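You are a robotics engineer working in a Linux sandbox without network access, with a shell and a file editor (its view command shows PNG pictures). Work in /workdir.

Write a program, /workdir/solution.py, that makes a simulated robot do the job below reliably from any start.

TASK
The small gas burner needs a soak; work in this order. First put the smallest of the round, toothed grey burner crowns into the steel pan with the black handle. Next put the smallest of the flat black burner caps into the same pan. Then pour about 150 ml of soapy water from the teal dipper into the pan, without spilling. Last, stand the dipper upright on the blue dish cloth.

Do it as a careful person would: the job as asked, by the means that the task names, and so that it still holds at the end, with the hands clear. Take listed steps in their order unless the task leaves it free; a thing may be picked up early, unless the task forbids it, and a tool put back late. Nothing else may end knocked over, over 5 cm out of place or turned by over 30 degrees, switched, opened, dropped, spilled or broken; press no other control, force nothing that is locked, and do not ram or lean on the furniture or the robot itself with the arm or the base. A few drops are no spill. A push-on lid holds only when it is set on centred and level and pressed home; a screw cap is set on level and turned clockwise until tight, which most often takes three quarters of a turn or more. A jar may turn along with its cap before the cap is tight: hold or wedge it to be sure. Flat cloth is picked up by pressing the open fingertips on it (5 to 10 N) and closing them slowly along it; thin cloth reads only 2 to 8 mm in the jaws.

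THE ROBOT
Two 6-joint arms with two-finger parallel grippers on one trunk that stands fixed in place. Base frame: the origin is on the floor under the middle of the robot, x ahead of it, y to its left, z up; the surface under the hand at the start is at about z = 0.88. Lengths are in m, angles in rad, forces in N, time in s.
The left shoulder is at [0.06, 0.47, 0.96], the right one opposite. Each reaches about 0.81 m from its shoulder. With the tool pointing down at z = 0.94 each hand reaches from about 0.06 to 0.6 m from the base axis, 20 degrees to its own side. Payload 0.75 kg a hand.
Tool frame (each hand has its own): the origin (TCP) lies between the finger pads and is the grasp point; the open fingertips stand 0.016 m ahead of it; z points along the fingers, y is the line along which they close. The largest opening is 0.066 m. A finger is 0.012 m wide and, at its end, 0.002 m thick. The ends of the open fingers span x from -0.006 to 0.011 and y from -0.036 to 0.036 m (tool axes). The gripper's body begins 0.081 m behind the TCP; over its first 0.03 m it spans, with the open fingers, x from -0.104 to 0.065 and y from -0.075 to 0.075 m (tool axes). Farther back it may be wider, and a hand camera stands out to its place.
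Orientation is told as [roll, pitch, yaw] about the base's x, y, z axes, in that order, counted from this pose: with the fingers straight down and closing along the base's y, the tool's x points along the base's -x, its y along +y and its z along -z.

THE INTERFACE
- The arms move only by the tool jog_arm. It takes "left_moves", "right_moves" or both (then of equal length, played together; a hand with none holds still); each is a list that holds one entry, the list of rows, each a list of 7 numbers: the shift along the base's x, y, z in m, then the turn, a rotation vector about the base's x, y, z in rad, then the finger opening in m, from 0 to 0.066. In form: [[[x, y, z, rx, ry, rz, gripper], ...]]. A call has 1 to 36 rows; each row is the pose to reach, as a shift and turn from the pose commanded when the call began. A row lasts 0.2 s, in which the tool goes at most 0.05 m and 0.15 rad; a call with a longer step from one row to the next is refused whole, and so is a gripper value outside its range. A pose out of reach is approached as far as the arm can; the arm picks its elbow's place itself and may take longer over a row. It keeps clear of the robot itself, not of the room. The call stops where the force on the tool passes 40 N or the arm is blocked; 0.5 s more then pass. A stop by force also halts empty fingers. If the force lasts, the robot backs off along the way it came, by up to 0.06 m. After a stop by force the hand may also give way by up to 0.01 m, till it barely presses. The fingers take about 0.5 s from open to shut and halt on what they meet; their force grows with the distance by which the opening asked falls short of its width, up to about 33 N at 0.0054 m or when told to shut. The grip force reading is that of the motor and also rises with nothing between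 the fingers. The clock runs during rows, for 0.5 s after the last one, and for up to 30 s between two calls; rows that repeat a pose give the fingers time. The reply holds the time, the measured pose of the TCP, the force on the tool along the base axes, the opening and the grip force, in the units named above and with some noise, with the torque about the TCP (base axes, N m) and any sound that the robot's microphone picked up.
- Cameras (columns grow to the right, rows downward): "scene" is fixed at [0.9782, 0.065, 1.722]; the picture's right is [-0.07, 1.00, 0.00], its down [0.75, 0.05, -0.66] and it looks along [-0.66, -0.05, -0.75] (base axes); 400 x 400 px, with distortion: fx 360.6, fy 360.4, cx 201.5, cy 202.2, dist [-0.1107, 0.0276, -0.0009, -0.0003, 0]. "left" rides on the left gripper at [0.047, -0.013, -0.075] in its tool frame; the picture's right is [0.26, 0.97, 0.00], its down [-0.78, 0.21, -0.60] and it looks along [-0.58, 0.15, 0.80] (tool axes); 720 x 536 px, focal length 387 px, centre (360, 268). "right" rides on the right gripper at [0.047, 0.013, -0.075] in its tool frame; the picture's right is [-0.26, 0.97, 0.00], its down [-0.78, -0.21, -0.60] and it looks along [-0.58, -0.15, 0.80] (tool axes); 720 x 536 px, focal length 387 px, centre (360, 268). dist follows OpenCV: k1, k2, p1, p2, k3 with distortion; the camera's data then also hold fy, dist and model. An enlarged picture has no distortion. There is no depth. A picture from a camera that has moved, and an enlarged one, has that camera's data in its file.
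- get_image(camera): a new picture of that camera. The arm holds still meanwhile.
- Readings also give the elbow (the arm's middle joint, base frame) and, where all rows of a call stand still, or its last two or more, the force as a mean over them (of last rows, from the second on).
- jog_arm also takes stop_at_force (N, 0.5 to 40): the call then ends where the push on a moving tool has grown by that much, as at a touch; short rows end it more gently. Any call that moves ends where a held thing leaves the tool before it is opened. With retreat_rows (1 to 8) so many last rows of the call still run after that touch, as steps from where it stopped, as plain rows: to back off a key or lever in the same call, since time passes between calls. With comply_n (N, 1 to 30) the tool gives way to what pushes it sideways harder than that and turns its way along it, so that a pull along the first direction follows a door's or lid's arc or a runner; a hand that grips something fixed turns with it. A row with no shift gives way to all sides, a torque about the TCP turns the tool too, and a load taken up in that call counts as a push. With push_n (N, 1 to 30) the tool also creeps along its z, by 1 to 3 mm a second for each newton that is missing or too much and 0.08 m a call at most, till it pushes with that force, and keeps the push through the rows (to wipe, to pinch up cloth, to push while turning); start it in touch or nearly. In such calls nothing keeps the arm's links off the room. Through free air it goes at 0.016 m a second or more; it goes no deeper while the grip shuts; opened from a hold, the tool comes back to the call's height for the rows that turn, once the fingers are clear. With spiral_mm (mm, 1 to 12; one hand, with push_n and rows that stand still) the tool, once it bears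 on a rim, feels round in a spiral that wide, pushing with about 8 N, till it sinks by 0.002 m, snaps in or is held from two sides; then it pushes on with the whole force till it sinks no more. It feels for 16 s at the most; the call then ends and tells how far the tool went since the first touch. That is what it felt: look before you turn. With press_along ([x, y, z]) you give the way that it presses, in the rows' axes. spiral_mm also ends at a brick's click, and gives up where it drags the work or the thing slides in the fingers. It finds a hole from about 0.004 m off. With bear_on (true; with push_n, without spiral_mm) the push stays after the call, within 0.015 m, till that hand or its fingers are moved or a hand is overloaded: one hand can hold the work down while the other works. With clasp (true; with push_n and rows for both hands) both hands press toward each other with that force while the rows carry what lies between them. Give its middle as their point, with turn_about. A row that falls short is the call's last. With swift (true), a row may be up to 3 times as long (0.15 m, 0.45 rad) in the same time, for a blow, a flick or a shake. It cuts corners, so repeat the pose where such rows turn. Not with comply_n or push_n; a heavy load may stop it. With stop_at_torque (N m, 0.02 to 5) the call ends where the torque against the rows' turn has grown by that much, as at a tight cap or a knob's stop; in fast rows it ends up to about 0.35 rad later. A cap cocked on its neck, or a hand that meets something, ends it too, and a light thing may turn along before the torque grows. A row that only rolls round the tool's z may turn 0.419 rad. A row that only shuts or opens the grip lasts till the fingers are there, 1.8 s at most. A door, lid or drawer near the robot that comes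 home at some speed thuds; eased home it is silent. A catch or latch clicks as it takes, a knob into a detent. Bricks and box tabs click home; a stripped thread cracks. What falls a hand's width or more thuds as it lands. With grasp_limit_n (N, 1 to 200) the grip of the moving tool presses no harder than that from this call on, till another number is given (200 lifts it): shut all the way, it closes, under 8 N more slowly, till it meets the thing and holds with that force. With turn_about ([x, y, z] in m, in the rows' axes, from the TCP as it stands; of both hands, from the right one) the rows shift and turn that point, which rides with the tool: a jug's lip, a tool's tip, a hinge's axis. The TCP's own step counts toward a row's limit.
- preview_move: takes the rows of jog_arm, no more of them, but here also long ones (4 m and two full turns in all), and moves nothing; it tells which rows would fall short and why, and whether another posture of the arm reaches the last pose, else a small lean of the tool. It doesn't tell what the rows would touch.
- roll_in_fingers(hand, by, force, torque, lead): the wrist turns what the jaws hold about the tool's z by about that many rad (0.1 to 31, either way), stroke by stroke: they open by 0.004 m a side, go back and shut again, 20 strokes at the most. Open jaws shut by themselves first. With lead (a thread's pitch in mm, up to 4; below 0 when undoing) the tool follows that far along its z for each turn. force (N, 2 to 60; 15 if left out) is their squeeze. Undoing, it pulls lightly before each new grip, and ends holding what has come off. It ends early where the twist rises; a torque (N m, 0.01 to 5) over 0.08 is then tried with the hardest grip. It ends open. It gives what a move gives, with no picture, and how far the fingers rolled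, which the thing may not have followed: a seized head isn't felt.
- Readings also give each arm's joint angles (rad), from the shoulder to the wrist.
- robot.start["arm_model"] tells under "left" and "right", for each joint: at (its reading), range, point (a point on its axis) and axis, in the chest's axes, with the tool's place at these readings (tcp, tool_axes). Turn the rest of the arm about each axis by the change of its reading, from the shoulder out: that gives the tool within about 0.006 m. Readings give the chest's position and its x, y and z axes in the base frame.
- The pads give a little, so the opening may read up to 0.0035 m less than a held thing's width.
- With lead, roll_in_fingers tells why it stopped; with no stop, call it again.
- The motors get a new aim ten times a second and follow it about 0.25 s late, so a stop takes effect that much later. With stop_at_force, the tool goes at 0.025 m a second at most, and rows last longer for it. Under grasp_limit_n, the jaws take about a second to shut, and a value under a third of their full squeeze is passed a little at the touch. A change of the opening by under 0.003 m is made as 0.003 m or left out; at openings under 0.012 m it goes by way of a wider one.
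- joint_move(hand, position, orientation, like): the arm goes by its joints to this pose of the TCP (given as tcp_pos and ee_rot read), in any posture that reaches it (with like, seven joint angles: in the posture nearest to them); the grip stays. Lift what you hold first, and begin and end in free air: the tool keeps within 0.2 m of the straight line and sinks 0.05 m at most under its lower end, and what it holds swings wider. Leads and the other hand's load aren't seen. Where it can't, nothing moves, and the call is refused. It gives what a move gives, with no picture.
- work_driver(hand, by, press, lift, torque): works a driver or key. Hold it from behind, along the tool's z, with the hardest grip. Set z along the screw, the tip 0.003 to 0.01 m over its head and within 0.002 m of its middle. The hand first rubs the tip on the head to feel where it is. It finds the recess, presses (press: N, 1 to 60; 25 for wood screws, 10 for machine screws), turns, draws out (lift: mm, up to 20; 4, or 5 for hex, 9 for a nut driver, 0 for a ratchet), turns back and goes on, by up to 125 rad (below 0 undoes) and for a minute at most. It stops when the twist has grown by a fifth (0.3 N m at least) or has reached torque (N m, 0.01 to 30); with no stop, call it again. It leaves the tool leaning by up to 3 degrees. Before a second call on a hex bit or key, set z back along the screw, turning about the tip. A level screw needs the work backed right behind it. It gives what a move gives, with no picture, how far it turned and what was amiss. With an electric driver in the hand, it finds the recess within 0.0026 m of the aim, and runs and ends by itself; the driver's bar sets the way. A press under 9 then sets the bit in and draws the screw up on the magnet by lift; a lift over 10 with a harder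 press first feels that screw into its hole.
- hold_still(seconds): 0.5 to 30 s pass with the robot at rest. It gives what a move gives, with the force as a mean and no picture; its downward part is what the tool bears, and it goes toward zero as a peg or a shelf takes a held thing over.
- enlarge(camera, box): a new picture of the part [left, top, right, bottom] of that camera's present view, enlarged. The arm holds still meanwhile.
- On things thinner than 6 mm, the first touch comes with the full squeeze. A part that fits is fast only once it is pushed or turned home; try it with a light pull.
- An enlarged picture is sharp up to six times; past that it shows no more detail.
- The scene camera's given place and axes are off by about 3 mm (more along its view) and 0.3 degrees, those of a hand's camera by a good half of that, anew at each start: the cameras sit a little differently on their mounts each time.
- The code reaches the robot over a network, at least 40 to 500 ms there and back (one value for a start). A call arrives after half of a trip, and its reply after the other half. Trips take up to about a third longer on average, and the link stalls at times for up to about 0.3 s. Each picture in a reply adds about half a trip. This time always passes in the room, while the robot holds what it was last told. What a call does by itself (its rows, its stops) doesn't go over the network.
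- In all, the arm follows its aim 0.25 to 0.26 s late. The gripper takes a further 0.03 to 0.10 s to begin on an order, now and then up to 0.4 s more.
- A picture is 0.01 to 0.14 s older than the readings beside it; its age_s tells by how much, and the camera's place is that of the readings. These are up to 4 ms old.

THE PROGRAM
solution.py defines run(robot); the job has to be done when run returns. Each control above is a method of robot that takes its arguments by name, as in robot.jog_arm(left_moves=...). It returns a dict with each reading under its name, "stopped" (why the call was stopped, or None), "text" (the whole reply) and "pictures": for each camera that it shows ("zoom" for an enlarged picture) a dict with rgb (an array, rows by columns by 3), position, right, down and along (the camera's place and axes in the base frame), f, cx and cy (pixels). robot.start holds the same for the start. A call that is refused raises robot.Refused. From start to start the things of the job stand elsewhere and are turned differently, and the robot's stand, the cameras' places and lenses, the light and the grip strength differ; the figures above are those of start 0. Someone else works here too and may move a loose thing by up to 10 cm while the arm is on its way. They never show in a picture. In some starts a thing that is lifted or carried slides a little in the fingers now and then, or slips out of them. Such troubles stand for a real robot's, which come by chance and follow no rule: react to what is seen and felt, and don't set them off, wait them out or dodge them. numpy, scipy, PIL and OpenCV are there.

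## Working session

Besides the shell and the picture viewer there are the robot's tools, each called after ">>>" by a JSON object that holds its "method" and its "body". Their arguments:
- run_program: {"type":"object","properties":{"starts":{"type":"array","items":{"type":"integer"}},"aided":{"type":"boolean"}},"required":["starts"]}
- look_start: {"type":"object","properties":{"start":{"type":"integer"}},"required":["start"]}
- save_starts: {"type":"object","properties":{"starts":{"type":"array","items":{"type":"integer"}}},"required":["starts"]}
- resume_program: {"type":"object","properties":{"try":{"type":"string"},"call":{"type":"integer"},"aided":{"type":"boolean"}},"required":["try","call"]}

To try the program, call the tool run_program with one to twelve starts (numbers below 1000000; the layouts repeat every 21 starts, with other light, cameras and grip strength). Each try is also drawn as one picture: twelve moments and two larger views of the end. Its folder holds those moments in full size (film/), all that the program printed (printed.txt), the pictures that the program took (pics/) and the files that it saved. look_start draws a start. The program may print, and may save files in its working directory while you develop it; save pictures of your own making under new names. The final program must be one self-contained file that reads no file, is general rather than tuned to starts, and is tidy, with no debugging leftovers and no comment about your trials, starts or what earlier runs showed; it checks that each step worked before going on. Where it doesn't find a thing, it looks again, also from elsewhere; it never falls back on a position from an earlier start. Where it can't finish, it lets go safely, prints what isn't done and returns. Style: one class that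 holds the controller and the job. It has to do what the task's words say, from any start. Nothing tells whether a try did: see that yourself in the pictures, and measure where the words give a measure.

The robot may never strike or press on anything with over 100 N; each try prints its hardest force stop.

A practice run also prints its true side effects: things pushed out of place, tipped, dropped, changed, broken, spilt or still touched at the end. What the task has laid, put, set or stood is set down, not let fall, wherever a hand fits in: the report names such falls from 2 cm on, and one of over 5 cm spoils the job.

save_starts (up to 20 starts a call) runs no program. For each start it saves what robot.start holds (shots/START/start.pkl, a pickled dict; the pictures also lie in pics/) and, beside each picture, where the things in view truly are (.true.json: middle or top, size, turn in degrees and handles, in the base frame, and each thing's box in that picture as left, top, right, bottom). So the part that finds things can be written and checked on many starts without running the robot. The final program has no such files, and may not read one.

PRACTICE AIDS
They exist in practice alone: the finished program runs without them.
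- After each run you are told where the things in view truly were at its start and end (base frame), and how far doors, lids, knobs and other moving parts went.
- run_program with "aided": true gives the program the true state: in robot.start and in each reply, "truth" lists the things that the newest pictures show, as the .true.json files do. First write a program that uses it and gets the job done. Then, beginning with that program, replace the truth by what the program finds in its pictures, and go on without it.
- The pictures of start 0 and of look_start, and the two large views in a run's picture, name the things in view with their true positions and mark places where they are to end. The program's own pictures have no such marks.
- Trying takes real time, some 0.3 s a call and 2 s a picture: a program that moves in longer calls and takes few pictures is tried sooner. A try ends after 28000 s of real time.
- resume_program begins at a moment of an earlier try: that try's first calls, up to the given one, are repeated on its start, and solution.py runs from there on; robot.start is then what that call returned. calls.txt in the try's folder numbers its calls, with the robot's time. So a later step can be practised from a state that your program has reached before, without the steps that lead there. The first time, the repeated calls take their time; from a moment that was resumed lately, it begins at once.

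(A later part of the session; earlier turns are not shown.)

```bash
cd /workdir; sed -n 800,1150p dev/main.py; cat dev/harness.py
```

```text
        points = apply(frames, self.load())
        return np.minimum(np.maximum(self.clearance(points), self.clearance(points, in_pan=True)),
                          self.clearance(apply(frames, PALM)))

    def low_way(self, goal):
        """Joint angles that turn the hand and take it to the goal, with its part no higher than the things
        in the way demand, for a part that slips should not fall far. Also returns how many of them stay low."""
        arm, end = self.right, solve(self.right, goal)[0]
        if np.isnan(end).any():
            raise RuntimeError('the right arm does not reach there')
        stops = [arm.angles, np.r_[arm.angles[:5], end[5]], end]
        frames = true_tool(arm, np.vstack([np.linspace(a, b, 25) for a, b in zip(stops, stops[1:])]))
        frames[:, 2, 3] += TABLE - apply(frames, self.load())[..., 2].min(1)
        heights = np.arange(SKIM_HEIGHT, 0.14, 0.005)[:, None]
        tight = self.room_for_load(pose(heights * UP)[:, None] @ frames) < 0.02
        heights = maximum_filter1d(np.maximum(tight * (heights + 0.005), SKIM_HEIGHT).max(0), 5)
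        path = np.vstack([solve(arm, pose(heights[:, None] * UP) @ frames), end])
        reached = margin(arm, path) > -0.02
        return continuous(arm.angles[5], path[reached]), np.argmax(np.r_[heights, 1][reached] > SKIM_HEIGHT + 0.012)

    def plan_setting(self, kind):
        """The tool's frame for letting a part go in the pan: low, to one side and clear of what lies there.
        The hand leans, so that its fingers, which widen upward, pass the rim."""
        arm, pan = self.right, origin(self.places['pan']) * [1, 1, 0]
        outward = bearing(arm.points[1], pan)
        spins, leans, _ = block(outward + np.arange(-11, 12) * np.pi / 12, np.arange(1, 10) * 0.075, 0).T
        rotations = turn((spins[:, None] + np.pi) * UP) @ turn(leans[:, None] * [0, 1, 0]) @ TOOL_DOWN
        turned = pose(-rotations @ origin(self.hold) * [1, 1, 0], rotations)
        turned[:, 2, 3] = TABLE + PAN.floor - apply(turned, self.load())[..., 2].min(1)
        offsets, heights, _ = block(np.arange(3, 10) * 0.004, (0.004, 0.009, 0.014, 0.022), 0).T
        spots = offsets[:, None, None] * heading(spins) + heights[:, None, None] * UP
        frames = (pose(pan + spots) @ turned).reshape(-1, 4, 4)
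        parts = frames @ self.hold
        stretch = norm(apply(frames @ inv(arm.tool), arm.points[4:5])[:, 0] - arm.points[1], axis=1)
        score = 3 * np.minimum(self.room_for_load(frames), 0.002) - np.maximum(stretch - EASY_REACH, 0)
        score += 0.03 * parts[:, 2, 2] - parts[:, 2, 3]
        if kind is CROWN:
            score += np.minimum(np.abs((origin(parts) - pan) @ heading(outward + np.pi / 2)), 0.03)
        for batch in np.array_split(frames[np.argsort(-score)], 40):
            reach = np.minimum(margin(arm, solve(arm, batch)), margin(arm, solve(arm, self.over_pan(batch))))
            if reach.max() > 0.08:
                return batch[np.argmax(reach > 0.08)]
        raise RuntimeError('the hand cannot get into the pan')

    def over_pan(self, setting):
        return pose(UP * 0.1 + 0.03 * heading(bearing(origin(self.places['pan']), self.right.points[1]))) @ setting

    def set_in_pan(self, kind):
        """Carries the part up to the pan, over its rim and down into it, and lets it go there."""
        arm, setting = self.right, self.plan_setting(kind)
        to_middle = (origin(self.places['pan']) - origin(setting @ self.hold)) * [1, 1, 0]
        path, low = self.low_way(pose(0.7 * to_middle + UP * 0.03) @ setting)
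        self.follow(arm, path[:max(low, 1)], 1.4)
        self.check_place(PAN, 0.006)
        self.follow(arm, path[low:])
        self.move(arm, pose(UP * 0.02) @ setting, 0.5, 0.002)
        self.move(arm, setting, 0.3, 0.003)
        if self.tool(arm)[2, 3] - setting[2, 3] > 0.018:
            raise RuntimeError(f'the {kind.name} does not get down into the pan')
        self.places[kind.name] = standing(origin(self.tool(arm) @ self.hold), height=TABLE + PAN.floor)
        self.grip(arm, arm.gap + LETTING_GO)
        self.move(arm, self.over_pan(setting), 0.4)

    def put_back(self):
        """Sets the part in the right hand down where it was taken from."""
        arm, place = self.right, self.right.taken @ inv(self.hold)
        self.follow(arm, self.low_way(pose(UP * SKIM_HEIGHT) @ place)[0])
        self.move(arm, pose(UP * 0.002) @ place, 0.3)
        self.places[arm.holding.name] = arm.taken
        self.grip(arm, OPEN)

    def lies_in_pan(self, kind):
        """Looks into the pan for the part, from another side if need be."""
        arm, expected = self.right, self.places.pop(kind.name, None)
        self.grip(arm, OPEN)
        for twist in (0.0, 1.2, -1.2):
            if self.peer(arm, origin(self.places['pan']), 0.2, twist, 0.15):
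                self.sight(arm, PAN)
                spread = (0.01, 0.01, 0.008, 0.15, 0.15, 0.05)
                frame = self.spot(self.hand_view(arm), kind, origin(self.places['pan']), 0.045, spread, TABLE + PAN.floor)
                if frame is not None and self.in_pan(origin(frame), kind):
                    self.places[kind.name] = frame if expected is None or apart(expected, frame) > 0.025 else expected
                    return True
        return False

    def put_in_pan(self, kind):
        if self.right.holding is not kind:
            if kind.name not in self.places and self.lies_in_pan(kind):
                return
            self.pick(kind)
        self.set_in_pan(kind)
        if not self.lies_in_pan(kind):
            raise RuntimeError(f'the {kind.name} is not to be seen in the pan')

    # -------------------------------------------------------------- the dipper

    def take_dipper(self):
        """Takes the dipper by its handle and lifts it just off the table."""
        arm = self.left

        def aim(place, back):
            return self.before(arm, place @ HANDLE_GRIP, back)

        self.park(self.right)
        self.grip(arm, OPEN)
        self.find(PAN)
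        self.find(DIPPER)
        if len(arm.sights) < 3:
            self.learn_arm(arm, DIPPER, 0.17)
        self.close_in(arm, DIPPER, aim, (0.13, 0.085))
        place = self.places['dipper']
        for back in (0.045, 0.0):
            self.move(arm, aim(place, back), 0.4, 0.002)
            self.check_place(DIPPER, 0.012)
        self.grasp(arm, DIPPER, self.places['dipper'])
        self.watch_dipper()
        inward = heading(bearing(origin(self.tool(arm)), arm.points[1]))
        lifted = pose(UP * 0.028 + np.arange(4)[:, None] * 0.015 * inward) @ self.tool(arm)
        self.move(arm, lifted[np.argmax(np.minimum(margin(arm, solve(arm, lifted)), 0.08))], 0.15, 0.006)
        self.hold = self.hold @ pose(GRIPPED, turn([0, -0.06, 0])) @ pose(-GRIPPED)
        self.watch_dipper()

    def dipper(self):
        return self.tool(self.left) @ self.hold

    def watch_dipper(self):
        """Sees how the dipper hangs in the hand. Returns the picture, or None if it does not show that."""
        expected = self.dipper()
        view = self.zoom(apply(expected, np.array([[0.02, 0, 0.055]]))[0], 0.115)
        frame, share = fit(view, DIPPER, expected, (0.004, 0.004, 0.004, 0.06, 0.06, 0.04), 0.008, GRIPPED)
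        if share < DIPPER.share:
            return None
        self.hold = inv(self.tool(self.left)) @ frame
        return view

    def room_for(self, frames):
        """The left arm's joint angles with the dipper at the frames, and how far it then stays from the pan."""
        arm, shape = self.left, frames.shape[:-2]
        angles = solve(arm, frames @ inv(self.hold)).reshape(*shape, 6)
        body = apply(frames, np.vstack([DIPPER_BODY, apply(inv(self.hold), np.vstack([fingers(0.02), PALM])[::3])]))
        return angles, self.clearance(body, ignore=['crown', 'cap'])

    def bring(self, frames, speed):
        arm = self.left
        self.follow(arm, continuous(arm.angles[5], solve(arm, frames @ inv(self.hold))), speed)

    def steady(self, frame, within=0.003):
        """Brings the dipper itself to a frame near by, however it now hangs in the hand."""
        self.watch_dipper()
        self.move(self.left, frame @ inv(self.hold), 0.3, within)

    def carry(self, goal):
        """Takes the level dipper over the pan's height to the goal, by a way that the wrist can follow."""
        arm, now = self.left, self.dipper()
        start, share = np.r_[origin(now), yaw_of(now)], np.linspace(0, 1, 10)[1:, None]
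        ways, detours = [], []
        for laps in (0, -np.sign(wrap(yaw_of(goal) - start[3]))):
            end = np.r_[origin(goal), start[3] + wrap(yaw_of(goal) - start[3]) + 2 * np.pi * laps]
            above = np.r_[end[:2], max(end[2], CARRY_HEIGHT), end[3]]
            for x, y, part in block((-0.1, -0.05, 0), (-0.06, 0, 0.06), (0, 0.15, 0.3)):
                stops = [start, np.r_[start[:2] + (x, y), max(start[2], CARRY_HEIGHT), start[3] + part * (end[3] - start[3])],
                         above, end]
                ways.append(np.vstack([a + share * (b - a) for a, b in zip(stops, stops[1:])]))
                detours.append(2 * np.hypot(x, y) + (0.1 + part) * abs(end[3] - start[3]) / 4)
        ways = np.array(ways)
        frames = pose(ways[..., :3], turn(ways[..., 3].reshape(-1, 1) * UP).reshape(*ways.shape[:2], 3, 3))
        angles, room = self.room_for(frames)
        reach = margin(arm, continuous(arm.angles[5], angles))
        score = 10 * np.minimum(reach, 0.12) + 60 * np.minimum(room, 0.025) + np.minimum(np.nan_to_num(angles[..., 2]), 1)
        best = np.argmax(score.min(1) + score.mean(1) - detours)
        if reach[best].min() < -0.02 or room[best].min() < 0:
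            raise RuntimeError('there is no way to carry the dipper')
        self.bring(frames[best], 0.6)

    def pouring(self, azimuth, tilts):
        """The dipper's frames with its foot just over the pan, tilted to its spout."""
        tilts = np.atleast_1d(tilts)
        heights = np.interp(tilts, (0, DRY_TILT), (CARRY_HEIGHT, TABLE + PAN.top + 0.012))
        feet = origin(self.places['pan']) * [1, 1, 0] - FOOT_BEHIND * heading(azimuth) + heights[:, None] * UP
        return pose(feet, turn(UP * (azimuth + np.pi / 2)) @ turn(tilts[:, None] * [1, 0, 0])) @ pose(-DIPPER_FOOT)

    def plan_pour(self):
        """The direction to pour in: free of the pan's handle, easy on the arm and open to the scene camera."""
        azimuths = np.radians(np.arange(-40, 111, 10))
        angles, room = self.room_for(np.array([self.pouring(azimuth, np.arange(7) * 0.11) for azimuth in azimuths]))
        camera = bearing(origin(self.places['pan']), origin(self.scene.frame))
        score = 10 * np.minimum(margin(self.left, angles), 0.2) + 200 * np.minimum(room, 0.008)
        score = (score + 3 * np.minimum(np.nan_to_num(angles[..., 2]), 1.35)).min(1)
        score += 1.5 * np.minimum(np.abs(wrap(azimuths + np.pi / 2 - camera)), 1.0) - 0.1 * np.abs(azimuths - 0.4)
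        return azimuths[np.argmax(score)]

    def hover(self, azimuth):
        """Holds the dipper level over the pan, and sees that the pan is still there."""
        level = self.pouring(azimuth, 0)[0]
        if apart(self.dipper(), level) > 0.02:
            self.carry(level)
        self.steady(level)
        self.check_place(PAN, 0.006)

    def gauge(self):
        """Millilitres in the level dipper, read from the water's edge on its far wall."""
        for _ in range(3):
            self.wait(2.0)
            view = self.watch_dipper()
            if view is not None:
                line = water_line(view, self.dipper())
                if np.isfinite(line).sum() >= 12:
                    return water_below(0, UP * np.nanpercentile(line, 30))
        raise RuntimeError('the water in the dipper is not to be seen')

    def tilt_for(self, kept):
        """The tilt at which so many millilitres stay in the dipper."""
        tilts = np.linspace(1.3, 0.05, 126)
        return np.interp(kept - self.held_back, [water_below(tilt, DIPPER_LIP) for tilt in tilts], tilts)

    def tip(self, azimuth, dry, tilt):
        """Tips the dipper to the tilt, slowly from where it is still `dry`, lets it run off and rights it."""
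        self.bring(self.pouring(azimuth, np.linspace(0, dry, 8)), 0.5)
        self.steady(self.pouring(azimuth, dry)[0])
        self.check_place(PAN, 0.006)
        self.bring(self.pouring(azimuth, np.linspace(dry, tilt, 8)), 0.1)
        self.wait(6.0)
        self.watch_dipper()
        self.tipped = np.arcsin(self.dipper()[2, 1])
        self.bring(self.pouring(azimuth, np.linspace(tilt, dry, 8)), 0.5)
        self.wait(2.0)
        self.bring(self.pouring(azimuth, np.linspace(dry, 0, 8)), 0.5)

    def pour(self):
        """Pours a little less than is wanted, measures what has left the dipper and makes up the rest."""
        if not self.left.holding:
            self.take_dipper()
        else:
            self.find(PAN)
        azimuth = self.plan_pour()
        for _ in range(TRIES):
            self.hover(azimuth)
            water = self.gauge()
            self.full = self.full or water
            self.poured = self.full - water
            if self.poured > WANTED_ML - 14:
                return
            if self.tipped:
                self.held_back = np.clip(water - water_below(self.tipped, DIPPER_LIP), HELD_BACK - 50, HELD_BACK + 50)
            tilt = self.tilt_for(self.full - WANTED_ML + (0 if self.tipped else 2))
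            self.tip(azimuth, max(self.tilt_for(water) - 0.08, DRY_TILT), tilt)
        raise RuntimeError('the water does not run as it should')

    def plan_standing(self, place):
        """The dipper's frame at the place, turned so that the arm reaches it well and clear of the pan."""
        yaws = np.radians(np.arange(60, 241, 10))
        frames = pose(place, turn(yaws[:, None] * UP))[:, None] @ pose(np.array([0, 0.05, 0.12])[:, None] * UP)
        angles, room = self.room_for(frames)
        score = 2 * np.minimum(margin(self.left, angles), 0.6).min(1) + 60 * np.minimum(room, 0.03).min(1)
        return frames[np.argmax(score - 0.3 * np.abs(yaws - 2.6)), 0]

    def set_down(self, goal):
        """Lowers the dipper from just over the goal till it stands, and lets it go."""
        arm = self.left
        for height in (0.02, 0.006):
            self.steady(pose(UP * height) @ goal, 0.004)
        for _ in range(2):
            self.watch_dipper()
            with suppress(RuntimeError):
                self.move(arm, pose(-UP * 0.001) @ goal @ inv(self.hold), 0.12)
            self.watch_dipper()
            if self.dipper()[2, 3] < TABLE + 0.005:
                break
        self.places['dipper'] = standing(origin(self.dipper()), yaw_of(self.dipper()))
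        self.grip(arm, OPEN)
        self.withdraw(arm)

    def stand_dipper(self):
        if not self.left.holding:
            self.take_dipper()
        goal = self.plan_standing(self.find_cloth())
        self.carry(pose(UP * 0.05) @ goal)
        cloth = self.see_cloth()
        if cloth is None or norm(cloth - origin(goal)) > 0.025:
            raise RuntimeError('the cloth is not where it was')
        self.set_down(goal)
        self.park(self.left)
        self.find(DIPPER)
        if norm(self.find_cloth() - origin(self.places['dipper'])) > 0.04:
            raise RuntimeError('the dipper does not stand on the cloth')

    # -------------------------------------------------------------- the job

    def survey(self):
        """Finds the things of the job and learns how the right arm's readings err."""
        self.find(DIPPER)
        self.range_scene()
        for kind in (DIPPER, PAN, CAP, CROWN):
            self.find(kind)
        self.learn_arm(self.right, CAP, 0.15)
        if self.peer(self.right, origin(self.places['pan']), 0.2, 0.0, 0.15):
            self.sight(self.right, PAN)

    def draw_back(self):
        """Frees the right hand and takes both hands out of the way."""
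        if self.right.holding:
            self.put_back()
        for arm in (self.right, self.left):
            self.withdraw(arm)
            self.park(arm)

    def persist(self, step):
        """Does a step. Where it goes wrong, the hands draw back and it begins anew from what is then seen."""
        for tries_left in reversed(range(TRIES)):
            try:
                return step()
            except (RuntimeError, self.robot.Refused) as trouble:
                if not tries_left:
                    raise
                print(f'Trying again: {trouble}.')
            with suppress(RuntimeError, self.robot.Refused):
                self.draw_back()

    def let_go(self):
        """Puts what the hands hold back where it was taken from, and takes them clear."""
        if self.left.holding:
            self.carry(pose(UP * 0.04) @ self.left.taken)
            self.set_down(self.left.taken)
        self.draw_back()

    def run(self):
        steps = [('find the things', self.survey),
                 ('put the crown into the pan', lambda: self.put_in_pan(CROWN)),
                 ('put the cap into the pan', lambda: self.put_in_pan(CAP)),
                 ('pour the water', self.pour),
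                 ('stand the dipper on the cloth', self.stand_dipper)]
        try:
            while steps:
                self.persist(steps[0][1])
                del steps[0]
            print(f'Done; about {self.poured:.0f} ml were poured.')
        except (RuntimeError, self.robot.Refused) as trouble:
            with suppress(RuntimeError, self.robot.Refused):
                self.persist(self.let_go)
            print(f'Gave up, as {trouble}; {self.poured:.0f} ml were poured. Not done: {", ".join(name for name, _ in steps)}.')


def run(robot):
    Soak(robot).run()


# ======== debug harness (practice only) ========
import pickle, time, traceback, functools
np.set_printoptions(precision=4, suppress=True, linewidth=200)
LOG=[]; TRUTH={}; OUT=[]
def say(*a): OUT.append(' '.join(str(x) for x in a))
def true_place(name):
    key={'pan':'milk pan','dipper':'water dipper','cap':'small burner cap','crown':'small burner crown','cloth':'dish cloth'}[name]
    t=TRUTH.get(key)
    if t is None: return np.full(3,np.nan)
    if name in('pan','dipper'):
        p=np.array(t['handles'][0])-{'pan':.16,'dipper':.135}[name]*heading(np.radians(t['yaw'])); p[2]=t['foot_top_z'][0]; return p
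    return np.r_[t['centre'][:2],t.get('foot_top_z',[.88])[0]]
class Spy:
    def __init__(s,r):
        s.r=r; s.start=r.start; s.Refused=r.Refused; s.t=0; s.add('start',{},r.start)
    def add(s,n,k,o):
        for t in o.get('truth',[]): TRUTH[t['name']]=t
        s.t=o.get('time_s',s.t)
        o=dict(o); o['pictures']={c:{**p,'rgb':None,'jpg':cv2.imencode('.png' if c=='zoom' else '.jpg',p['rgb'],[cv2.IMWRITE_JPEG_QUALITY,95])[1]} for c,p in o.get('pictures',{}).items()}
        LOG.append((n,k,o))
        x=[l for l in o.get('text','').split('\n') if not l.startswith(('left_','right_','time','chest','taken')) and 'joints allow' not in l and 'times;' not in l and l]
        if n!='start' and (x or o.get('stopped')): say('   >>',len(LOG)-1,o.get('stopped'),x)
    def __getattr__(s,n):
        def f(**k):
            o=getattr(s.r,n)(**k); s.add(n,k,o); return o
        return f
def brief(x):
    if isinstance(x,Record): return getattr(x,'name','view')
    if isinstance(x,np.ndarray) and x.shape==(4,4): return f'<{origin(x)} y{np.degrees(yaw_of(x)):.0f} l{np.degrees(lean_of(x)):.1f}>'
    if isinstance(x,np.ndarray): return str(x) if x.size<8 else '[..]'
    if isinstance(x,float): return f'{x:.4g}'
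    if callable(x) or isinstance(x,(list,tuple)): return '.'
    return str(x)
DEPTH=[0]; STATE=[]
def trace(name,extra=None):
    if not hasattr(Soak,name): return
    f=getattr(Soak,name)
    @functools.wraps(f)
    def g(s,*a,**k):
        DEPTH[0]+=1; n0=len(LOG); c=time.process_time()
        try: r=f(s,*a,**k)
        except RuntimeError as e:
            say(' '*(DEPTH[0]-1)+f'[{n0}-{len(LOG)-1} t{s.robot.t:.0f}] {name}({", ".join(map(brief,a))}) !! {e}'); raise
        finally: DEPTH[0]-=1
        say(' '*DEPTH[0]+f'[{n0}-{len(LOG)-1} t{s.robot.t:.0f} c{time.process_time()-c:.1f}] {name}({", ".join(map(brief,a))}) -> {brief(r)}',extra(s,r,*a) if extra else '')
        return r
    setattr(Soak,name,g)
def err(s,kind):
    return f'err {((origin(s.places[kind.name])-true_place(kind.name))*1000).round(1)} yaw {np.degrees(yaw_of(s.places[kind.name])):.1f}' if kind.name in s.places else ''
def moved(s,r,arm,frame,*a):
    t=s.tool(arm); return f'miss {((origin(t)-origin(frame))*1000).round(1)} {np.degrees(turn_vector(t[:3,:3]@frame[:3,:3].T)).round(1)} F {LOG[-1][2].get(arm.name+"_force")} m {margin(arm,arm.angles):.2f}'
trace('move',moved); trace('travel',moved)
trace('grip',lambda s,r,arm,*a:f'gap {arm.gap} F {LOG[-1][2].get(arm.name+"_force")} z {s.tool(arm)[2,3]:.4f}')
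trace('look_for',lambda s,r,k,*a:err(s,k))
trace('sight',lambda s,r,arm,k,*a:err(s,k)+f' dq {np.degrees(arm.offsets).round(1)} T {(arm.shift*1000).round(1)} m {(arm.mount_shift*1000).round(1)}')
trace('lies_in_pan',lambda s,r,k:err(s,k)+f' true rel {((true_place(k.name)-true_place("pan"))*1000).round(1)} tilt {TRUTH.get("small burner "+k.name,{}).get("tilt")} pan {true_place("pan")}')
def held(s,*a):
    t=TRUTH.get('water dipper',{}); d=s.dipper(); H=apply(d,np.array([[.135,0,.082]]))[0]
    if 'handles' not in t: return f'D {brief(d)} gap {s.left.gap}'
    return f"D {brief(d)} tiltxy {np.degrees(np.arcsin(d[2,:2])).round(1)} true tilt {t.get('tilt')} yaw {t.get('yaw')} foot {t.get('foot_top_z')} low {apply(d,DIPPER_BODY)[:,2].min():.4f} dH {((H-t['handles'][0])*1000).round(1)} gap {s.left.gap}"
for n in ['watch_dipper','carry','bring']: trace(n,held)
for n in ['plan_pinch','plan_setting','pick','set_in_pan','take_dipper','pour','stand_dipper','set_down','plan_pour','plan_standing','find','survey','put_in_pan','hover']: trace(n)
trace('see_cloth',lambda s,r:f'true {true_place("cloth")}')
trace('tip',lambda s,*a:f'tipped {np.degrees(s.tipped):.2f}')
trace('gauge',lambda s,r:f'poured {(s.full or r)-r:.0f} held_back {r-water_below(s.tipped,DIPPER_LIP):.0f}')
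trace('range_scene',lambda s,r:f'{s.scene_shift}')
JOGS=[]
_jog=Soak.jog
def jog(s,arm,path):
    b=(arm.angles.copy(),arm.asked.copy(),arm.slack.copy()); r=_jog(s,arm,path)
    JOGS.append((len(LOG)-1,arm.name,getattr(arm.holding,'name',None),*b,np.array(path),arm.angles.copy(),arm.asked.copy(),arm.slack.copy())); return r
Soak.jog=jog
_fit=fit
def fit(view,kind,frame,*a):
    r=_fit(view,kind,frame,*a)
    say(' '*DEPTH[0]+f' . fit {kind.name} pic {len(LOG)-1} {brief(r[0])} share {r[1]:.2f}')
    STATE.append((len(LOG)-1,kind.name,view.frame.copy(),frame,r[0],r[1]))
    return r
def run(robot):
    spy=Spy(robot); s=None
    try:
        s=Soak(spy); (experiment if 'experiment' in globals() else Soak.run)(s)
    except Exception: say(traceback.format_exc()); print(traceback.format_exc()[-300:])
    finally:
        if s is not None and 'pan' in s.places and 'experiment' not in globals(): s.zoom(origin(s.places['pan'])+UP*.03,.09); STATE.append((len(LOG)-1,'end',s.scene_shift,s.places))
        open('trace.txt','w').write('\n'.join(OUT)+'\n')
        pickle.dump(LOG,open('log.pkl','wb')); pickle.dump(STATE,open('fits.pkl','wb')); pickle.dump(JOGS,open('jogs.pkl','wb'))
trace('check_place'); trace('put_back'); trace('draw_back')
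trace('low_way',lambda s,r,*a:f'low {r[1]} of {len(r[0])}')
def followed(s,r,arm,path,*a):
    t=s.tool(arm); e=true_tool(arm,path[-1])[0]
    return f'at {origin(t)} miss {((origin(t)-origin(e))*1000).round(1)} q3 {arm.angles[2]:.2f} gap {arm.gap}'

_follow=Soak.follow
def follow(s,arm,path,*a):
    n0=len(LOG); r=_follow(s,arm,path,*a)
    if arm is s.right and arm.holding: say(' '*DEPTH[0]+f'[{n0}-{len(LOG)-1} t{s.robot.t:.0f}] follow',followed(s,r,arm,path))
    return r
Soak.follow=follow
```

```bash
cd /workdir/dev; cat exp5.py; cat t26.py; cat t27.py; cat t25.py | head -80; cat ed.py tr.sh off.py
```

```text
def experiment(s):
    r=s.robot
    for arm in (s.right,s.left):
        st=r.start
        o=r.joint_move(hand=arm.name,position=st[arm.name+'_tcp_pos'],orientation=st[arm.name+'_ee_rot'])
        print(arm.name,st[arm.name+'_tcp_pos'],st[arm.name+'_ee_rot'],st[arm.name+'_joint angles'],'->',o[arm.name+'_tcp_pos'],o[arm.name+'_ee_rot'],o[arm.name+'_joint angles'],o['time_s'],[l for l in o['text'].split('\n') if not l.startswith(('left_','right_','chest','time'))])
        s.note(o)
    rng=np.random.default_rng(1)
    for arm,sg in ((s.right,-1),(s.left,1)):
        s.park(arm)
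        for i in range(22):
            for _ in range(50):
                b=sg*-rng.uniform(0,1.0); f=pose(arm.points[1]*[1,1,0]+heading(b)*rng.uniform(.3,.6)+UP*rng.uniform(1.03,1.12),turn(UP*b)@turn([0,-rng.uniform(0,.5),0])@turn(UP*rng.uniform(-2,2))@TOOL_DOWN)
                if margin(arm,solve(arm,f))[0]>.1: break
            s.follow(arm,np.linspace(arm.angles,solve(arm,f)[0],12),1.4)
            s.move(arm,pose(rng.uniform(-.015,.015,3))@s.tool(arm),.4)
        s.park(arm)
from t25 import *
import os
# cache: per run/arm, commanded joint rows + jacobian wrt C0 offset
def full(arm,C0,calls):
    C=C0; Fs=[];Q0=[];ends=[];resets=[]; fresh=True
    prev=None
    for n,rows,q,M,stop,far,held in calls:
        if stop or far: break
        F=pose(origin(C)+rows[:,:3],turn(rows[:,3:6])@C[:3,:3]); C=F[-1]
        Fs.append(F); ends.append((n,sum(map(len,Fs))-1,q,held))
    return np.vstack(Fs),ends
data=[]
for d in sorted(sum([glob.glob(f'/workdir/runs/{p}*') for p in ('017','020','022','018','019')],[])):
    for a in('right','left'):
        arm,C0,calls=load(d,a)
        if len(calls)<10: continue
        F,ends=full(arm,C0,calls)
        q=arm.asked.copy(); Q=[]
        for f in F: q=ik(arm,f[None],q[None])[0]; Q.append(q)
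        Q=np.array(Q); G=[]
        for i in range(6):
            x=np.eye(6)[i]*1e-3
            F2,_=full(arm,pose(origin(C0)+x[:3],turn(x[3:])@C0[:3,:3]),calls); G.append((ik(arm,F2,Q)-Q)/1e-3)
        J0=chain(arm,arm.asked[None])[1][0]*np.array([1,1,1,5,5,5])[:,None]
        data.append(dict(run=d[-11:],arm=arm,Q=Q,G=np.einsum('inj,ik->njk',np.array(G),J0),ends=ends,q0=arm.asked.copy()))
pickle.dump(data,open('/tmp/track.pkl','wb')); print(len(data))
print(data[0]['arm'].points, data[0]['arm'].axes, data[0]['arm'].home)
from off import *
import sys
np.set_printoptions(precision=1,suppress=True,linewidth=200)
data=pickle.load(open('/tmp/track.pkl','rb'))
def levers(arm,Q):
    frame=pose(np.zeros((len(Q),3))); A=[];P=[]
    for axis,point,angle in zip(arm.axes,arm.points,(Q-arm.home).T):
        A.append(frame[:,:3,:3]@axis); P.append(frame[:,:3,:3]@point+origin(frame)); R=turn(angle[:,None]*axis); frame=frame@pose(point-R@point,R)
    T=frame@arm.tool; A=np.stack(A,1);P=np.stack(P,1)
    pts=np.stack([P[:,2],P[:,4],origin(T)],1)
    lev=-np.cross(A[:,:,None],pts[:,None]-P[:,:,None])[...,2]   # n, joint, point: gravity torque direction
    lev[:,2:,0]=0; lev[:,3:,1]=0
    return lev,T,A,P
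# simple: look at final-direction regressions with per-run x0
rows=[]
for i,D in enumerate(data):
    lev=levers(D['arm'],D['Q'])[0]; prev=D['q0']; s=0
    for n,e,q,held in D['ends']:
        Q=D['Q'][s:e+1]; 
        rows.append((i,s,e,prev,q,held and D['arm'].name=='left')); prev=q; s=e+1
    D['lev']=lev
N=len(rows); W=38
def pad(a): return np.concatenate([a,np.repeat(a[-1:],W-len(a),0)])
Q=np.array([pad(data[i]['Q'][s:e+1]) for i,s,e,*_ in rows]); G=np.array([pad(data[i]['G'][s:e+1]) for i,s,e,*_ in rows]); LV=np.array([pad(data[i]['lev'][s:e+1]) for i,s,e,*_ in rows])
I=np.array([r[0] for r in rows]); PREV=np.array([r[3] for r in rows]); END=np.array([r[4] for r in rows]); H=np.array([r[5] for r in rows])
def predict(p,X):
    a=p[:18].reshape(6,3)*1e-3; f0=p[18:24]*1e-3; f1=p[24:30]; 
    Qc=Q+np.einsum('nwjk,nk->nwj',G,X[I]*1e-3)
    sag=(LV*a).sum(-1)+H[:,None,None]*(LV[...,2]*p[30:36]*1e-3); f=f0+f1*np.abs(sag)+H[:,None,None]*p[36:42]*1e-3
    q=PREV.copy()
    for w in range(W): q=np.clip(q,Qc[:,w]+sag[:,w]-f[:,w],Qc[:,w]+sag[:,w]+f[:,w])
    return q
p=np.r_[np.zeros(18),2,8,5,2,3,2,np.zeros(18)]; p[4]=50.;X=np.zeros((len(data),6)); X[:,1]=-19
for it in range(4):
    p=least_squares(lambda p:np.r_[((predict(p,X)-END)*1e3).ravel(),p*.01],p,loss='soft_l1',f_scale=2,max_nfev=8).x
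    r=(predict(p,X)-END)*1e3; Js=[((predict(p,X+np.eye(6)[k])-END)*1e3-r) for k in range(6)]
    for i in range(len(data)):
        m=I==i; A=np.stack([J[m].ravel() for J in Js],1); w=1/np.sqrt(1+(r[m].ravel()/3)**2); X[i]-=np.linalg.solve((A.T*w)@A+.1*np.eye(6),(A.T*w)@r[m].ravel())
    r=(predict(p,X)-END)*1e3; print(it,'sd free',r[~H].std(0),'mad',np.median(np.abs(r[~H]),0)*1.48,'held',r[H].std(0))
print('sag\n',p[:18].reshape(6,3),'\nf0',p[18:24],'f1',p[24:30].round(2)*100,'load',p[30:36],'fl',p[36:42])
for i,D in enumerate(data[:14]): print(D['run'],D['arm'].name,X[i],r[I==i].std(0))
pickle.dump((p,X,r),open('/tmp/trackfit.pkl','wb'))
from off import *
import sys,glob
np.set_printoptions(precision=1,suppress=True,linewidth=200)
def readpose(o,a): return pose(o[a+'_tcp_pos'],Rotation.from_euler('xyz',o[a+'_ee_rot']).as_matrix()@TOOL_DOWN)
def load(d,a):
    L=pickle.load(open(d+'/log.pkl','rb'))
    st=dict(L[0][2]); st['pictures']={k:unpack(v) for k,v in st['pictures'].items()}
    s=Soak(Fake(st)); arm=getattr(s,a); C0=readpose(st,a); calls=[]
    for n,(name,k,o) in enumerate(L):
        if name=='jog_arm' and a+'_moves' in k:
            calls.append((n,np.array(k[a+'_moves'][0]),np.delete(o[a+'_joint angles'],2),readpose(o,a),bool(o['stopped']),'out of reach' in o['text'],o[a+'_grip_force']>10))
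    return arm,C0,calls
def ik(arm,F,q):
    q=q.copy()
    for _ in range(8):
        R,J=chain(arm,q); m=np.c_[origin(F)-origin(R),.2*turn_vector(F[:,:3,:3]@R[:,:3,:3].transpose(0,2,1))]
        q+=np.linalg.solve(J.transpose(0,2,1)@J+1e-7*np.eye(6),J.transpose(0,2,1)@m[...,None])[...,0]
    return q
def series(arm,C0,calls):
    C=C0; out=[]
    for n,rows,q,M,stop,far,held in calls:
        if stop or far: break
        C=pose(origin(C)+rows[-1,:3],turn(rows[-1,3:6])@C[:3,:3]); out.append(C)
    Q=np.array([c[2] for c in calls[:len(out)]]); return ik(arm,np.array(out),Q),Q
if __name__=='__main__':
  for d in sorted(sum([glob.glob(f'/workdir/runs/{p}*') for p in sys.argv[1:]],[])):
    for a in('right',):
        arm,C0,calls=load(d,a)
        def res(x,show=False):
            Qc,Q=series(arm,pose(origin(C0)+x[:3]*1e-3,turn(x[3:]*1e-3)@C0[:3,:3]),calls)
            dq=np.diff(Qc,axis=0); good=np.abs(np.diff(Q,axis=0))>.02; r=(Qc-Q)[1:]; out=[]; co=[]
            F=chain(arm,Q[1:])[0]; reach=norm((origin(F)-arm.points[1])[:,:2],axis=1)
            for j in range(6):
                g=good[:,j]; A=np.c_[np.sign(dq[g,j])]
                if j==1: A=np.c_[A*reach[g,None]/.4,reach[g]/.4]
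                if j in(2,4): A=np.c_[A,np.ones(g.sum())]
                c=np.linalg.lstsq(A,r[g,j],rcond=None)[0]; e=r[g,j]-A@c; out.append(e*1e3); co.append((c*1e3).round().tolist()+[f'sd{e.std()*1e3:.1f}'])
            if show: print('   ',len(Q),co)
            return np.concatenate(out)
        x=least_squares(res,np.zeros(6),loss='soft_l1',f_scale=3,diff_step=None,x_scale=1).x
        print(d[-11:],a,'start',(origin(C0)*1e3),turn_vector(C0[:3,:3]@TOOL_DOWN.T)*1e3,'-> cmd',origin(C0)*1e3+x[:3],turn_vector(turn(x[3:]*1e-3)@C0[:3,:3]@TOOL_DOWN.T)*1e3); res(np.zeros(6),True); res(x,True)
def edit(*pairs,path='/workdir/dev/main.py'):
    s=open(path).read()
    for a,b in pairs:
        assert s.count(a)==1,(s.count(a),a)
        s=s.replace(a,b)
    open(path,'w').write(s)
def swap(start,end,new,path='/workdir/dev/main.py'):
    s=open(path).read(); assert s.count(start)==1,(s.count(start),start)
    a=s.index(start); b=s.index(end,a+1)
    open(path,'w').write(s[:a]+new+s[b:])
#!/bin/bash
# tr.sh run-dir [pattern]
grep -v -e ' fit ' -e 'stops so far: [0-9]*, the hardest at [0-9]* N.\]$' $1/trace.txt | sed 's/  */ /g' | grep -E "${2:-.}" | cut -c1-${3:-200}
from dbg import *
import main as M
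from main import *
class Fake:
    def __init__(s,st): s.start=st
def soak(k):
    st,T=shot(k); s=Soak(Fake(st))
    for n in ('pan','dipper'): s.places[n]=standing(*T[n])
    return s,T
```

```bash
cd /workdir/dev; head -c 1500 ../runs/023_start44/printed.txt; sed -e "s/for p in ('017','020','022','018','019')/for p in ('023','020','022','018','019')/" t26.py > t28.py; python t28.py | head -3; sed -e "s/X\[:,1\]=-19/X[:,1]=[0 if D['run'][:3]=='023' else -19 for D in data]/" -e "s/for i,D in enumerate(data\[:14\])/for i,D in list(enumerate(data))[-14:]/" t27.py > t29.py; time python t29.py
```

```text
right [0.2534, -0.1411, 1.1659] [-0.009, 0.003, 0.0] [1.04, 0.166, 0.0, 0.997, -0.002, 1.99, 1.038] -> [0.2541, -0.1409, 1.165] [-0.011, 0.002, 0.0] [1.038, 0.168, 0.0, 0.997, -0.003, 1.99, 1.038] 1.0 []
left [0.2753, 0.0917, 1.1646] [0.01, 0.007, -0.004] [1.052, 0.45, 0.0, 0.557, 0.003, 2.147, 1.051] -> [0.2758, 0.0907, 1.1627] [0.014, 0.01, -0.002] [1.052, 0.456, 0.0, 0.557, 0.003, 2.147, 1.051] 2.0 []
^^^^^^^^^^^^^^^^^^^^^^^^^^^^^^^^^
  File "solution.py", line 1241, in follow
    n0=len(LOG); r=_follow(s,arm,path,*a)
                   ~~~~~~~^^^^^^^^^^^^^^^
  File "solution.py", line 480, in follow
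    raise RuntimeError(f'the {arm.name} arm was stopped')
RuntimeError: the left arm was stopped

50
[[0.1 0.5 0.9]
 [0.1 0.5 1. ]
0 sd free [2.2 3.8 5.5 2.9 4.1 3.5] mad [1.8 3.7 4.4 2.7 3.8 3.2] held [2.  4.8 4.2 8.2 5.1 6.3]
1 sd free [2.1 3.5 5.1 2.7 4.  3.4] mad [1.7 2.9 4.1 2.5 3.7 3.1] held [1.9 3.5 3.6 5.1 3.4 6.1]
2 sd free [2.1 3.4 4.9 2.5 3.9 3.4] mad [1.7 2.8 4.1 2.4 3.6 3.1] held [1.9 3.5 3.5 4.  3.4 6. ]
3 sd free [2.1 3.4 4.9 2.5 3.9 3.4] mad [1.7 2.8 3.9 2.3 3.4 3.1] held [1.9 3.5 3.5 3.9 3.4 6. ]
sag
 [[  0.    0.    0. ]
 [  7.4  39.6  16.5]
 [ -0.  -13.2  20.7]
 [  0.   -0.   22.5]
 [  0.    0.   15.4]
 [  0.    0.   77.4]] 
f0 [2.6 6.3 6.  1.6 3.5 2.9] f1 [   0.   46.   14.   17.   -7. 3397.] load [ -0.   28.7  12.2 111.6  60.1  95.3] fl [ 0.4 -1.6  0.7  0.8  0.3  2.7]
022_start52 right [  0.3 -14.4  -5.1   0.1   2.    1. ] [1.6 2.7 4.1 2.7 3.8 3.9]
022_start52 left [ -4.6 -27.   13.5   7.   -4.6   5.9] [1.7 3.7 3.8 3.  2.9 4.9]
022_start55 right [  1.5 -17.3  -3.1   0.6   2.9   2.2] [2.  4.  5.  2.5 4.2 3.7]
022_start55 left [-2.2 -9.8 -3.4 -0.9  5.3  0.5] [1.7 3.2 4.3 3.4 3.9 5.1]
022_start57 right [ -2.  -11.1  -5.1   1.    2.5  -3. ] [1.1 2.5 3.3 2.1 2.9 2.1]
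022_start57 left [ -1.  -14.9  -2.4   2.8   0.1   4.6] [2.2 3.  3.1 3.8 2.8 5.2]
023_start42 right [ 0.6 -1.5  1.5  0.   1.   0.8] [2.2 2.9 5.4 2.2 4.3 3.2]
023_start42 left [-0.1 -3.1  6.   0.8 -2.5  0.6] [2.7 3.7 4.7 2.5 3.5 4.8]
023_start44 right [ 1.3 -3.9  4.1  0.  -0.2  2.1] [2.5 3.4 5.2 2.2 3.1 3. ]
023_start44 left [ 0.6 -5.7  7.   2.2 -2.3  3.9] [1.8 3.8 4.5 2.2 3.9 2. ]
023_start49 right [-1.2 -2.2  1.3 -0.8  0.8 -1.1] [2.2 3.5 5.1 2.3 4.1 2.6]
023_start49 left [ 2.3 -2.2  5.   2.8 -1.2  1.1] [2.5 4.1 4.4 1.8 2.9 2.3]
023_start57 right [-2.  -1.5 -0.3  0.2  1.1 -2. ] [1.6 3.  3.9 2.1 3.3 2.7]
023_start57 left [ 0.7 -2.2  1.8  0.5  0.9  0.8] [1.8 2.2 3.7 2.5 3.2 3.7]
real	0m27.769s
user	0m31.827s
sys	0m0.185s
```

```bash
cd /workdir/dev; python - <<'E'
s=open('t29.py').read()
s=s.replace("sag=(LV*a).sum(-1)+","sag=LV[...,2]*a[:,2]+").replace("p[4]=50.","p[5]=55.")
s=s.replace("+H[:,None,None]*p[36:42]*1e-3","")
open('t30.py','w').write(s)
E
python t30.py | head -14
```

```text
0 sd free [2.2 4.2 5.3 2.7 4.1 3.5] mad [1.7 3.6 4.3 2.5 3.8 3.2] held [2.  4.2 4.  7.6 4.  6.3]
1 sd free [2.1 4.  5.  2.5 3.9 3.4] mad [1.7 3.3 4.1 2.3 3.5 3.1] held [2.  3.8 3.6 4.1 3.5 6.2]
2 sd free [2.1 3.9 4.9 2.5 3.9 3.4] mad [1.7 3.2 3.9 2.3 3.5 3. ] held [1.9 3.7 3.5 4.  3.4 6.2]
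3 sd free [2.1 3.9 4.8 2.5 3.8 3.4] mad [1.7 3.2 3.8 2.3 3.4 3. ] held [1.9 3.7 3.5 4.  3.4 6.2]
sag
 [[ 0.   0.   0. ]
 [ 0.   0.  54.9]
 [ 0.   0.   9.5]
 [-0.  -0.  28.5]
 [ 0.  -0.  18.5]
 [ 0.  -0.   1.6]] 
f0 [2.7 7.1 5.6 1.7 3.3 3.3] f1 [   -0.    41.    27.    21.    -1. 24875.] load [ -0.   25.3  11.5 115.8  68.8 303.2] fl [0. 0. 0. 0. 0. 0.]
022_start52 right [  0.5 -14.7  -5.    0.2   2.2   1.1] [1.6 2.8 4.  2.6 3.8 3.9]
022_start52 left [ -4.3 -27.2  13.3   6.3  -4.8   5.5] [1.7 3.8 3.8 3.  2.8 5.1]
```

```bash
cd /workdir; for r in 022_start52 022_start51; do dev/tr.sh runs/$r '.' 230 | tail -32 | head -24; echo; done
```

```text
 [208-208 t478 c0.1] watch_dipper() -> view D <[ 0.3795 -0.0976 0.9896] y120 l30.4> tiltxy [ 0.9 30.4] true tilt 30 yaw 121.0 foot [0.943, 1.113] low 0.9613 dH [ 0.5 -2.1 -2.6] gap 0.0183
 [209-209 t480 c0.0] bring([..], 0.5) -> None D <[ 0.3736 -0.102 0.9895] y120 l24.6> tiltxy [-0.4 24.6] true tilt 24 yaw 120.0 foot [0.953, 1.105] low 0.9662 dH [ 1.2 -1.4 -1.9] gap 0.0183
 [211-211 t487 c0.0] bring([..], 0.5) -> None D <[ 0.3674 -0.1061 1.0064] y119 l0.6> tiltxy [-0.6 -0. ] true tilt 1 yaw 121.0 foot [1.003, 1.098] low 1.0058 dH [ 1.6 -0.9 0. ] gap 0.0186
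 [201-211 t487 c0.7] tip(0.5236, 0.4251, 0.537) -> None tipped 30.37
 [212-212 t487 c0.0] watch_dipper() -> view D <[ 0.367 -0.1078 1.0035] y119 l0.3> tiltxy [0.3 0.2] true tilt 1 yaw 121.0 foot [1.003, 1.098] low 1.0032 dH [ 2.3 -3.4 -1.9] gap 0.0186
 [213-214 t490 c0.0] move(left, <[ 0.3178 -0.0231 1.0577] y123 l29.9>, 0.3, 0.003) -> None miss [-2.2 1. -0.5] [ 0. 0.1 -0. ] F [11.8, -22.4, 1.3] m 0.79
 [215-215 t490 c0.3] look_for(pan, [ 0.4395 -0.064 0.88 ], 0.12) -> True err [-0.7 -3.9 0. ] yaw 1.7
 [215-215 t490 c0.3] check_place(pan, 0.006) -> None 
 [212-215 t490 c0.3] hover(0.5236) -> None 
 [217-217 t494 c0.0] watch_dipper() -> view D <[ 0.3672 -0.103 1.0002] y120 l0.1> tiltxy [-0. 0.1] true tilt 1 yaw 121.0 foot [1.0, 1.094] low 1.0000 dH [ 2.1 -2.8 -1.9] gap 0.0186
 [216-217 t494 c0.1] gauge() -> 427.8 poured 140 held_back 117
[150-217 t494 c4.9] pour() -> None 
 [218-218 t494 c0.1] see_cloth() -> [0.628 0.11 0.88 ] true [0.628 0.113 0.88 ]
 [219-218 t494 c0.0] plan_standing([0.628 0.11 0.88 ]) -> <[0.628 0.11 0.88 ] y150 l0.0> 
 [219-220 t504 c0.1] bring([..], 0.6) -> None D <[0.6273 0.1095 0.9298] y150 l0.4> tiltxy [-0.4 -0.1] true tilt 1 yaw 151.0 foot [0.928, 1.021] low 0.9294 dH [ 4.2 -3.1 -0.2] gap 0.0186
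 [219-220 t504 c0.2] carry(<[0.628 0.11 0.93 ] y150 l0.0>) -> None D <[0.6273 0.1095 0.9298] y150 l0.4> tiltxy [-0.4 -0.1] true tilt 1 yaw 151.0 foot [0.928, 1.021] low 0.9294 dH [ 4.2 -3.1 -0.2] gap 0.0186
 [221-221 t504 c0.1] see_cloth() -> [0.63 0.112 0.88 ] true [0.628 0.113 0.88 ]
 [222-222 t504 c0.1] watch_dipper() -> view D <[0.6242 0.1132 0.9274] y149 l0.2> tiltxy [-0.2 -0.2] true tilt 1 yaw 151.0 foot [0.927, 1.021] low 0.9272 dH [ 1.8 1.1 -2. ] gap 0.0186
 [223-223 t506 c0.0] move(left, <[0.545 0.1501 0.9594] y153 l30.1>, 0.3, 0.004) -> None miss [-0.5 -2. 0.2] [ 0. 0. -0.5] F [3.7, -0.7, 3.1] m 0.65
 [224-224 t506 c0.1] watch_dipper() -> view D <[0.6274 0.1076 0.8995] y150 l0.3> tiltxy [ 0.2 -0.2] true tilt 1 yaw 151.0 foot [0.9, 0.994] low 0.8992 dH [ 1. 0.6 -1.1] gap 0.0186
 [225-225 t509 c0.0] move(left, <[0.5448 0.1503 0.9459] y153 l30.3>, 0.3, 0.004) -> None miss [ 0.4 1.9 -2. ] [0.1 0.2 0.2] F [3.7, -3.3, 0.9] m 0.64
 [226-226 t509 c0.1] watch_dipper() -> view D <[0.6282 0.1118 0.8833] y149 l0.2> tiltxy [0.2 0.1] true tilt 1 yaw 152.0 foot [0.884, 0.978] low 0.8831 dH [ 2.5 2.8 -1.2] gap 0.0186
 [227-227 t511 c0.0] move(left, <[0.5443 0.1493 0.9392] y154 l30.2>, 0.12) -> None miss [-1.1 -2.4 1.7] [-0.1 0. -0.3] F [2.6, -1.2, 2.0] m 0.64
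 [228-228 t511 c0.1] watch_dipper() -> view D <[0.627 0.1078 0.8806] y150 l0.1> tiltxy [0. 0.1] true tilt 1 yaw 152.0 foot [0.881, 0.974] low 0.8805 dH [ 2.5 2.9 -1.3] gap 0.0186

 [132-141 t290 c0.4] tip(0.5236, 0.4368, 0.5349) -> None tipped 29.94
 [142-142 t290 c0.0] watch_dipper() -> view D <[ 0.3772 -0.096 0.9981] y120 l1.3> tiltxy [0.1 1.3] true tilt 2 yaw 119.0 foot [0.996, 1.094] low 0.9968 dH [ 8. 2.1 -1.8] gap 0.0187
 [143-143 t292 c0.0] move(left, <[ 0.3322 -0.0125 1.0567] y121 l29.4>, 0.3, 0.003) -> None miss [-0.2 -0.3 -1.6] [ 0.3 -0. -0.2] F [-11.4, 20.8, -13.6] m 0.80
 [144-144 t292 c0.2] look_for(pan, [ 0.4488 -0.0563 0.88 ], 0.12) -> True err [9.4 3.6 0. ] yaw 1.8
 [144-144 t292 c0.2] check_place(pan, 0.006) -> None 
 [142-144 t292 c0.3] hover(0.5236) -> None 
 [146-146 t295 c0.1] watch_dipper() -> view D <[ 0.3789 -0.0973 0.9978] y120 l0.2> tiltxy [ 0.2 -0.1] true tilt 1 yaw 120.0 foot [0.998, 1.093] low 0.9976 dH [ 8.8 1.5 -2.7] gap 0.0187
 [145-146 t295 c0.1] gauge() -> 418.3 poured 141 held_back 99
[82-146 t295 c4.5] pour() -> None 
 [147-147 t295 c0.1] see_cloth() -> [0.64 0.118 0.88 ] true [0.628 0.113 0.88 ]
 [148-147 t295 c0.0] plan_standing([0.64 0.118 0.88 ]) -> <[0.64 0.118 0.88 ] y150 l0.0> 
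 [148-149 t304 c0.1] bring([..], 0.6) -> None D <[0.6412 0.117 0.9297] y150 l0.3> tiltxy [-0.3 -0.1] true tilt 0 yaw 150.0 foot [0.931, 1.024] low 0.9294 dH [ 7.9 1.6 -2.9] gap 0.0187
 [148-149 t304 c0.2] carry(<[0.64 0.118 0.93 ] y150 l0.0>) -> None D <[0.6412 0.117 0.9297] y150 l0.3> tiltxy [-0.3 -0.1] true tilt 0 yaw 150.0 foot [0.931, 1.024] low 0.9294 dH [ 7.9 1.6 -2.9] gap 0.0187
 [150-150 t304 c0.1] see_cloth() -> [0.64 0.119 0.88 ] true [0.628 0.113 0.88 ]
 [151-151 t304 c0.1] watch_dipper() -> view D <[0.6412 0.1212 0.9332] y150 l1.2> tiltxy [-1.2 0.1] true tilt 0 yaw 150.0 foot [0.93, 1.024] low 0.9320 dH [ 6.6 6.1 -1.7] gap 0.0187
 [152-152 t307 c0.0] move(left, <[0.5578 0.1633 0.9553] y150 l28.4>, 0.3, 0.004) -> None miss [-1. -0.5 -2. ] [-0. 0. -0.1] F [-0.5, 0.4, 1.2] m 0.65
 [153-153 t307 c0.1] watch_dipper() -> view D <[0.6385 0.118 0.8992] y150 l0.5> tiltxy [-0.5 0.2] true tilt 2 yaw 149.0 foot [0.893, 0.993] low 0.8988 dH [ 5. 6.7 -1.8] gap 0.0187
 [154-154 t309 c0.0] move(left, <[0.5588 0.1626 0.9408] y150 l27.9>, 0.3, 0.004) -> None miss [-0.8 -1. 0.6] [-0. 0. -0.4] F [-1.7, 0.4, -0.5] m 0.63
 [155-155 t309 c0.1] watch_dipper() -> view D <[0.6373 0.1177 0.8894] y150 l1.9> tiltxy [-1.5 1.1] true tilt 2 yaw 149.0 foot [0.88, 0.982] low 0.8876 dH [ 0.9 9.1 -2.3] gap 0.0187
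 [156-156 t312 c0.0] move(left, <[0.5616 0.1607 0.9333] y149 l26.3>, 0.12) -> None miss [ 0.7 -0.6 8. ] [-0.7 -0.4 0.3] F [-19.8, 13.9, -3.1] m 0.60
 [157-157 t312 c0.1] watch_dipper() -> view D <[0.6424 0.117 0.8887] y150 l1.4> tiltxy [-1.4 0. ] true tilt 2 yaw 149.0 foot [0.879, 0.983] low 0.8873 dH [ 1.5 8.1 -2.7] gap 0.0187
 [158-158 t312 c0.1] watch_dipper() -> view D <[0.6421 0.117 0.8891] y150 l1.5> tiltxy [-1.5 0.2] true tilt 2 yaw 149.0 foot [0.879, 0.983] low 0.8876 dH [ 1.2 9.3 -2.5] gap 0.0187
 [159-159 t314 c0.0] move(left, <[0.5615 0.1606 0.9336] y149 l25.6>, 0.12) -> None miss [ 0.9 -0.6 2.9] [-0.2 -0.6 0.2] F [-9.7, 7.7, 1.1] m 0.59
 [160-160 t314 c0.1] watch_dipper() -> view D <[0.6434 0.1156 0.8898] y151 l4.5> tiltxy [-4.4 1. ] true tilt 1 yaw 149.0 foot [0.88, 0.974] low 0.8854 dH [-0.8 10. -1.8] gap 0.0185
```

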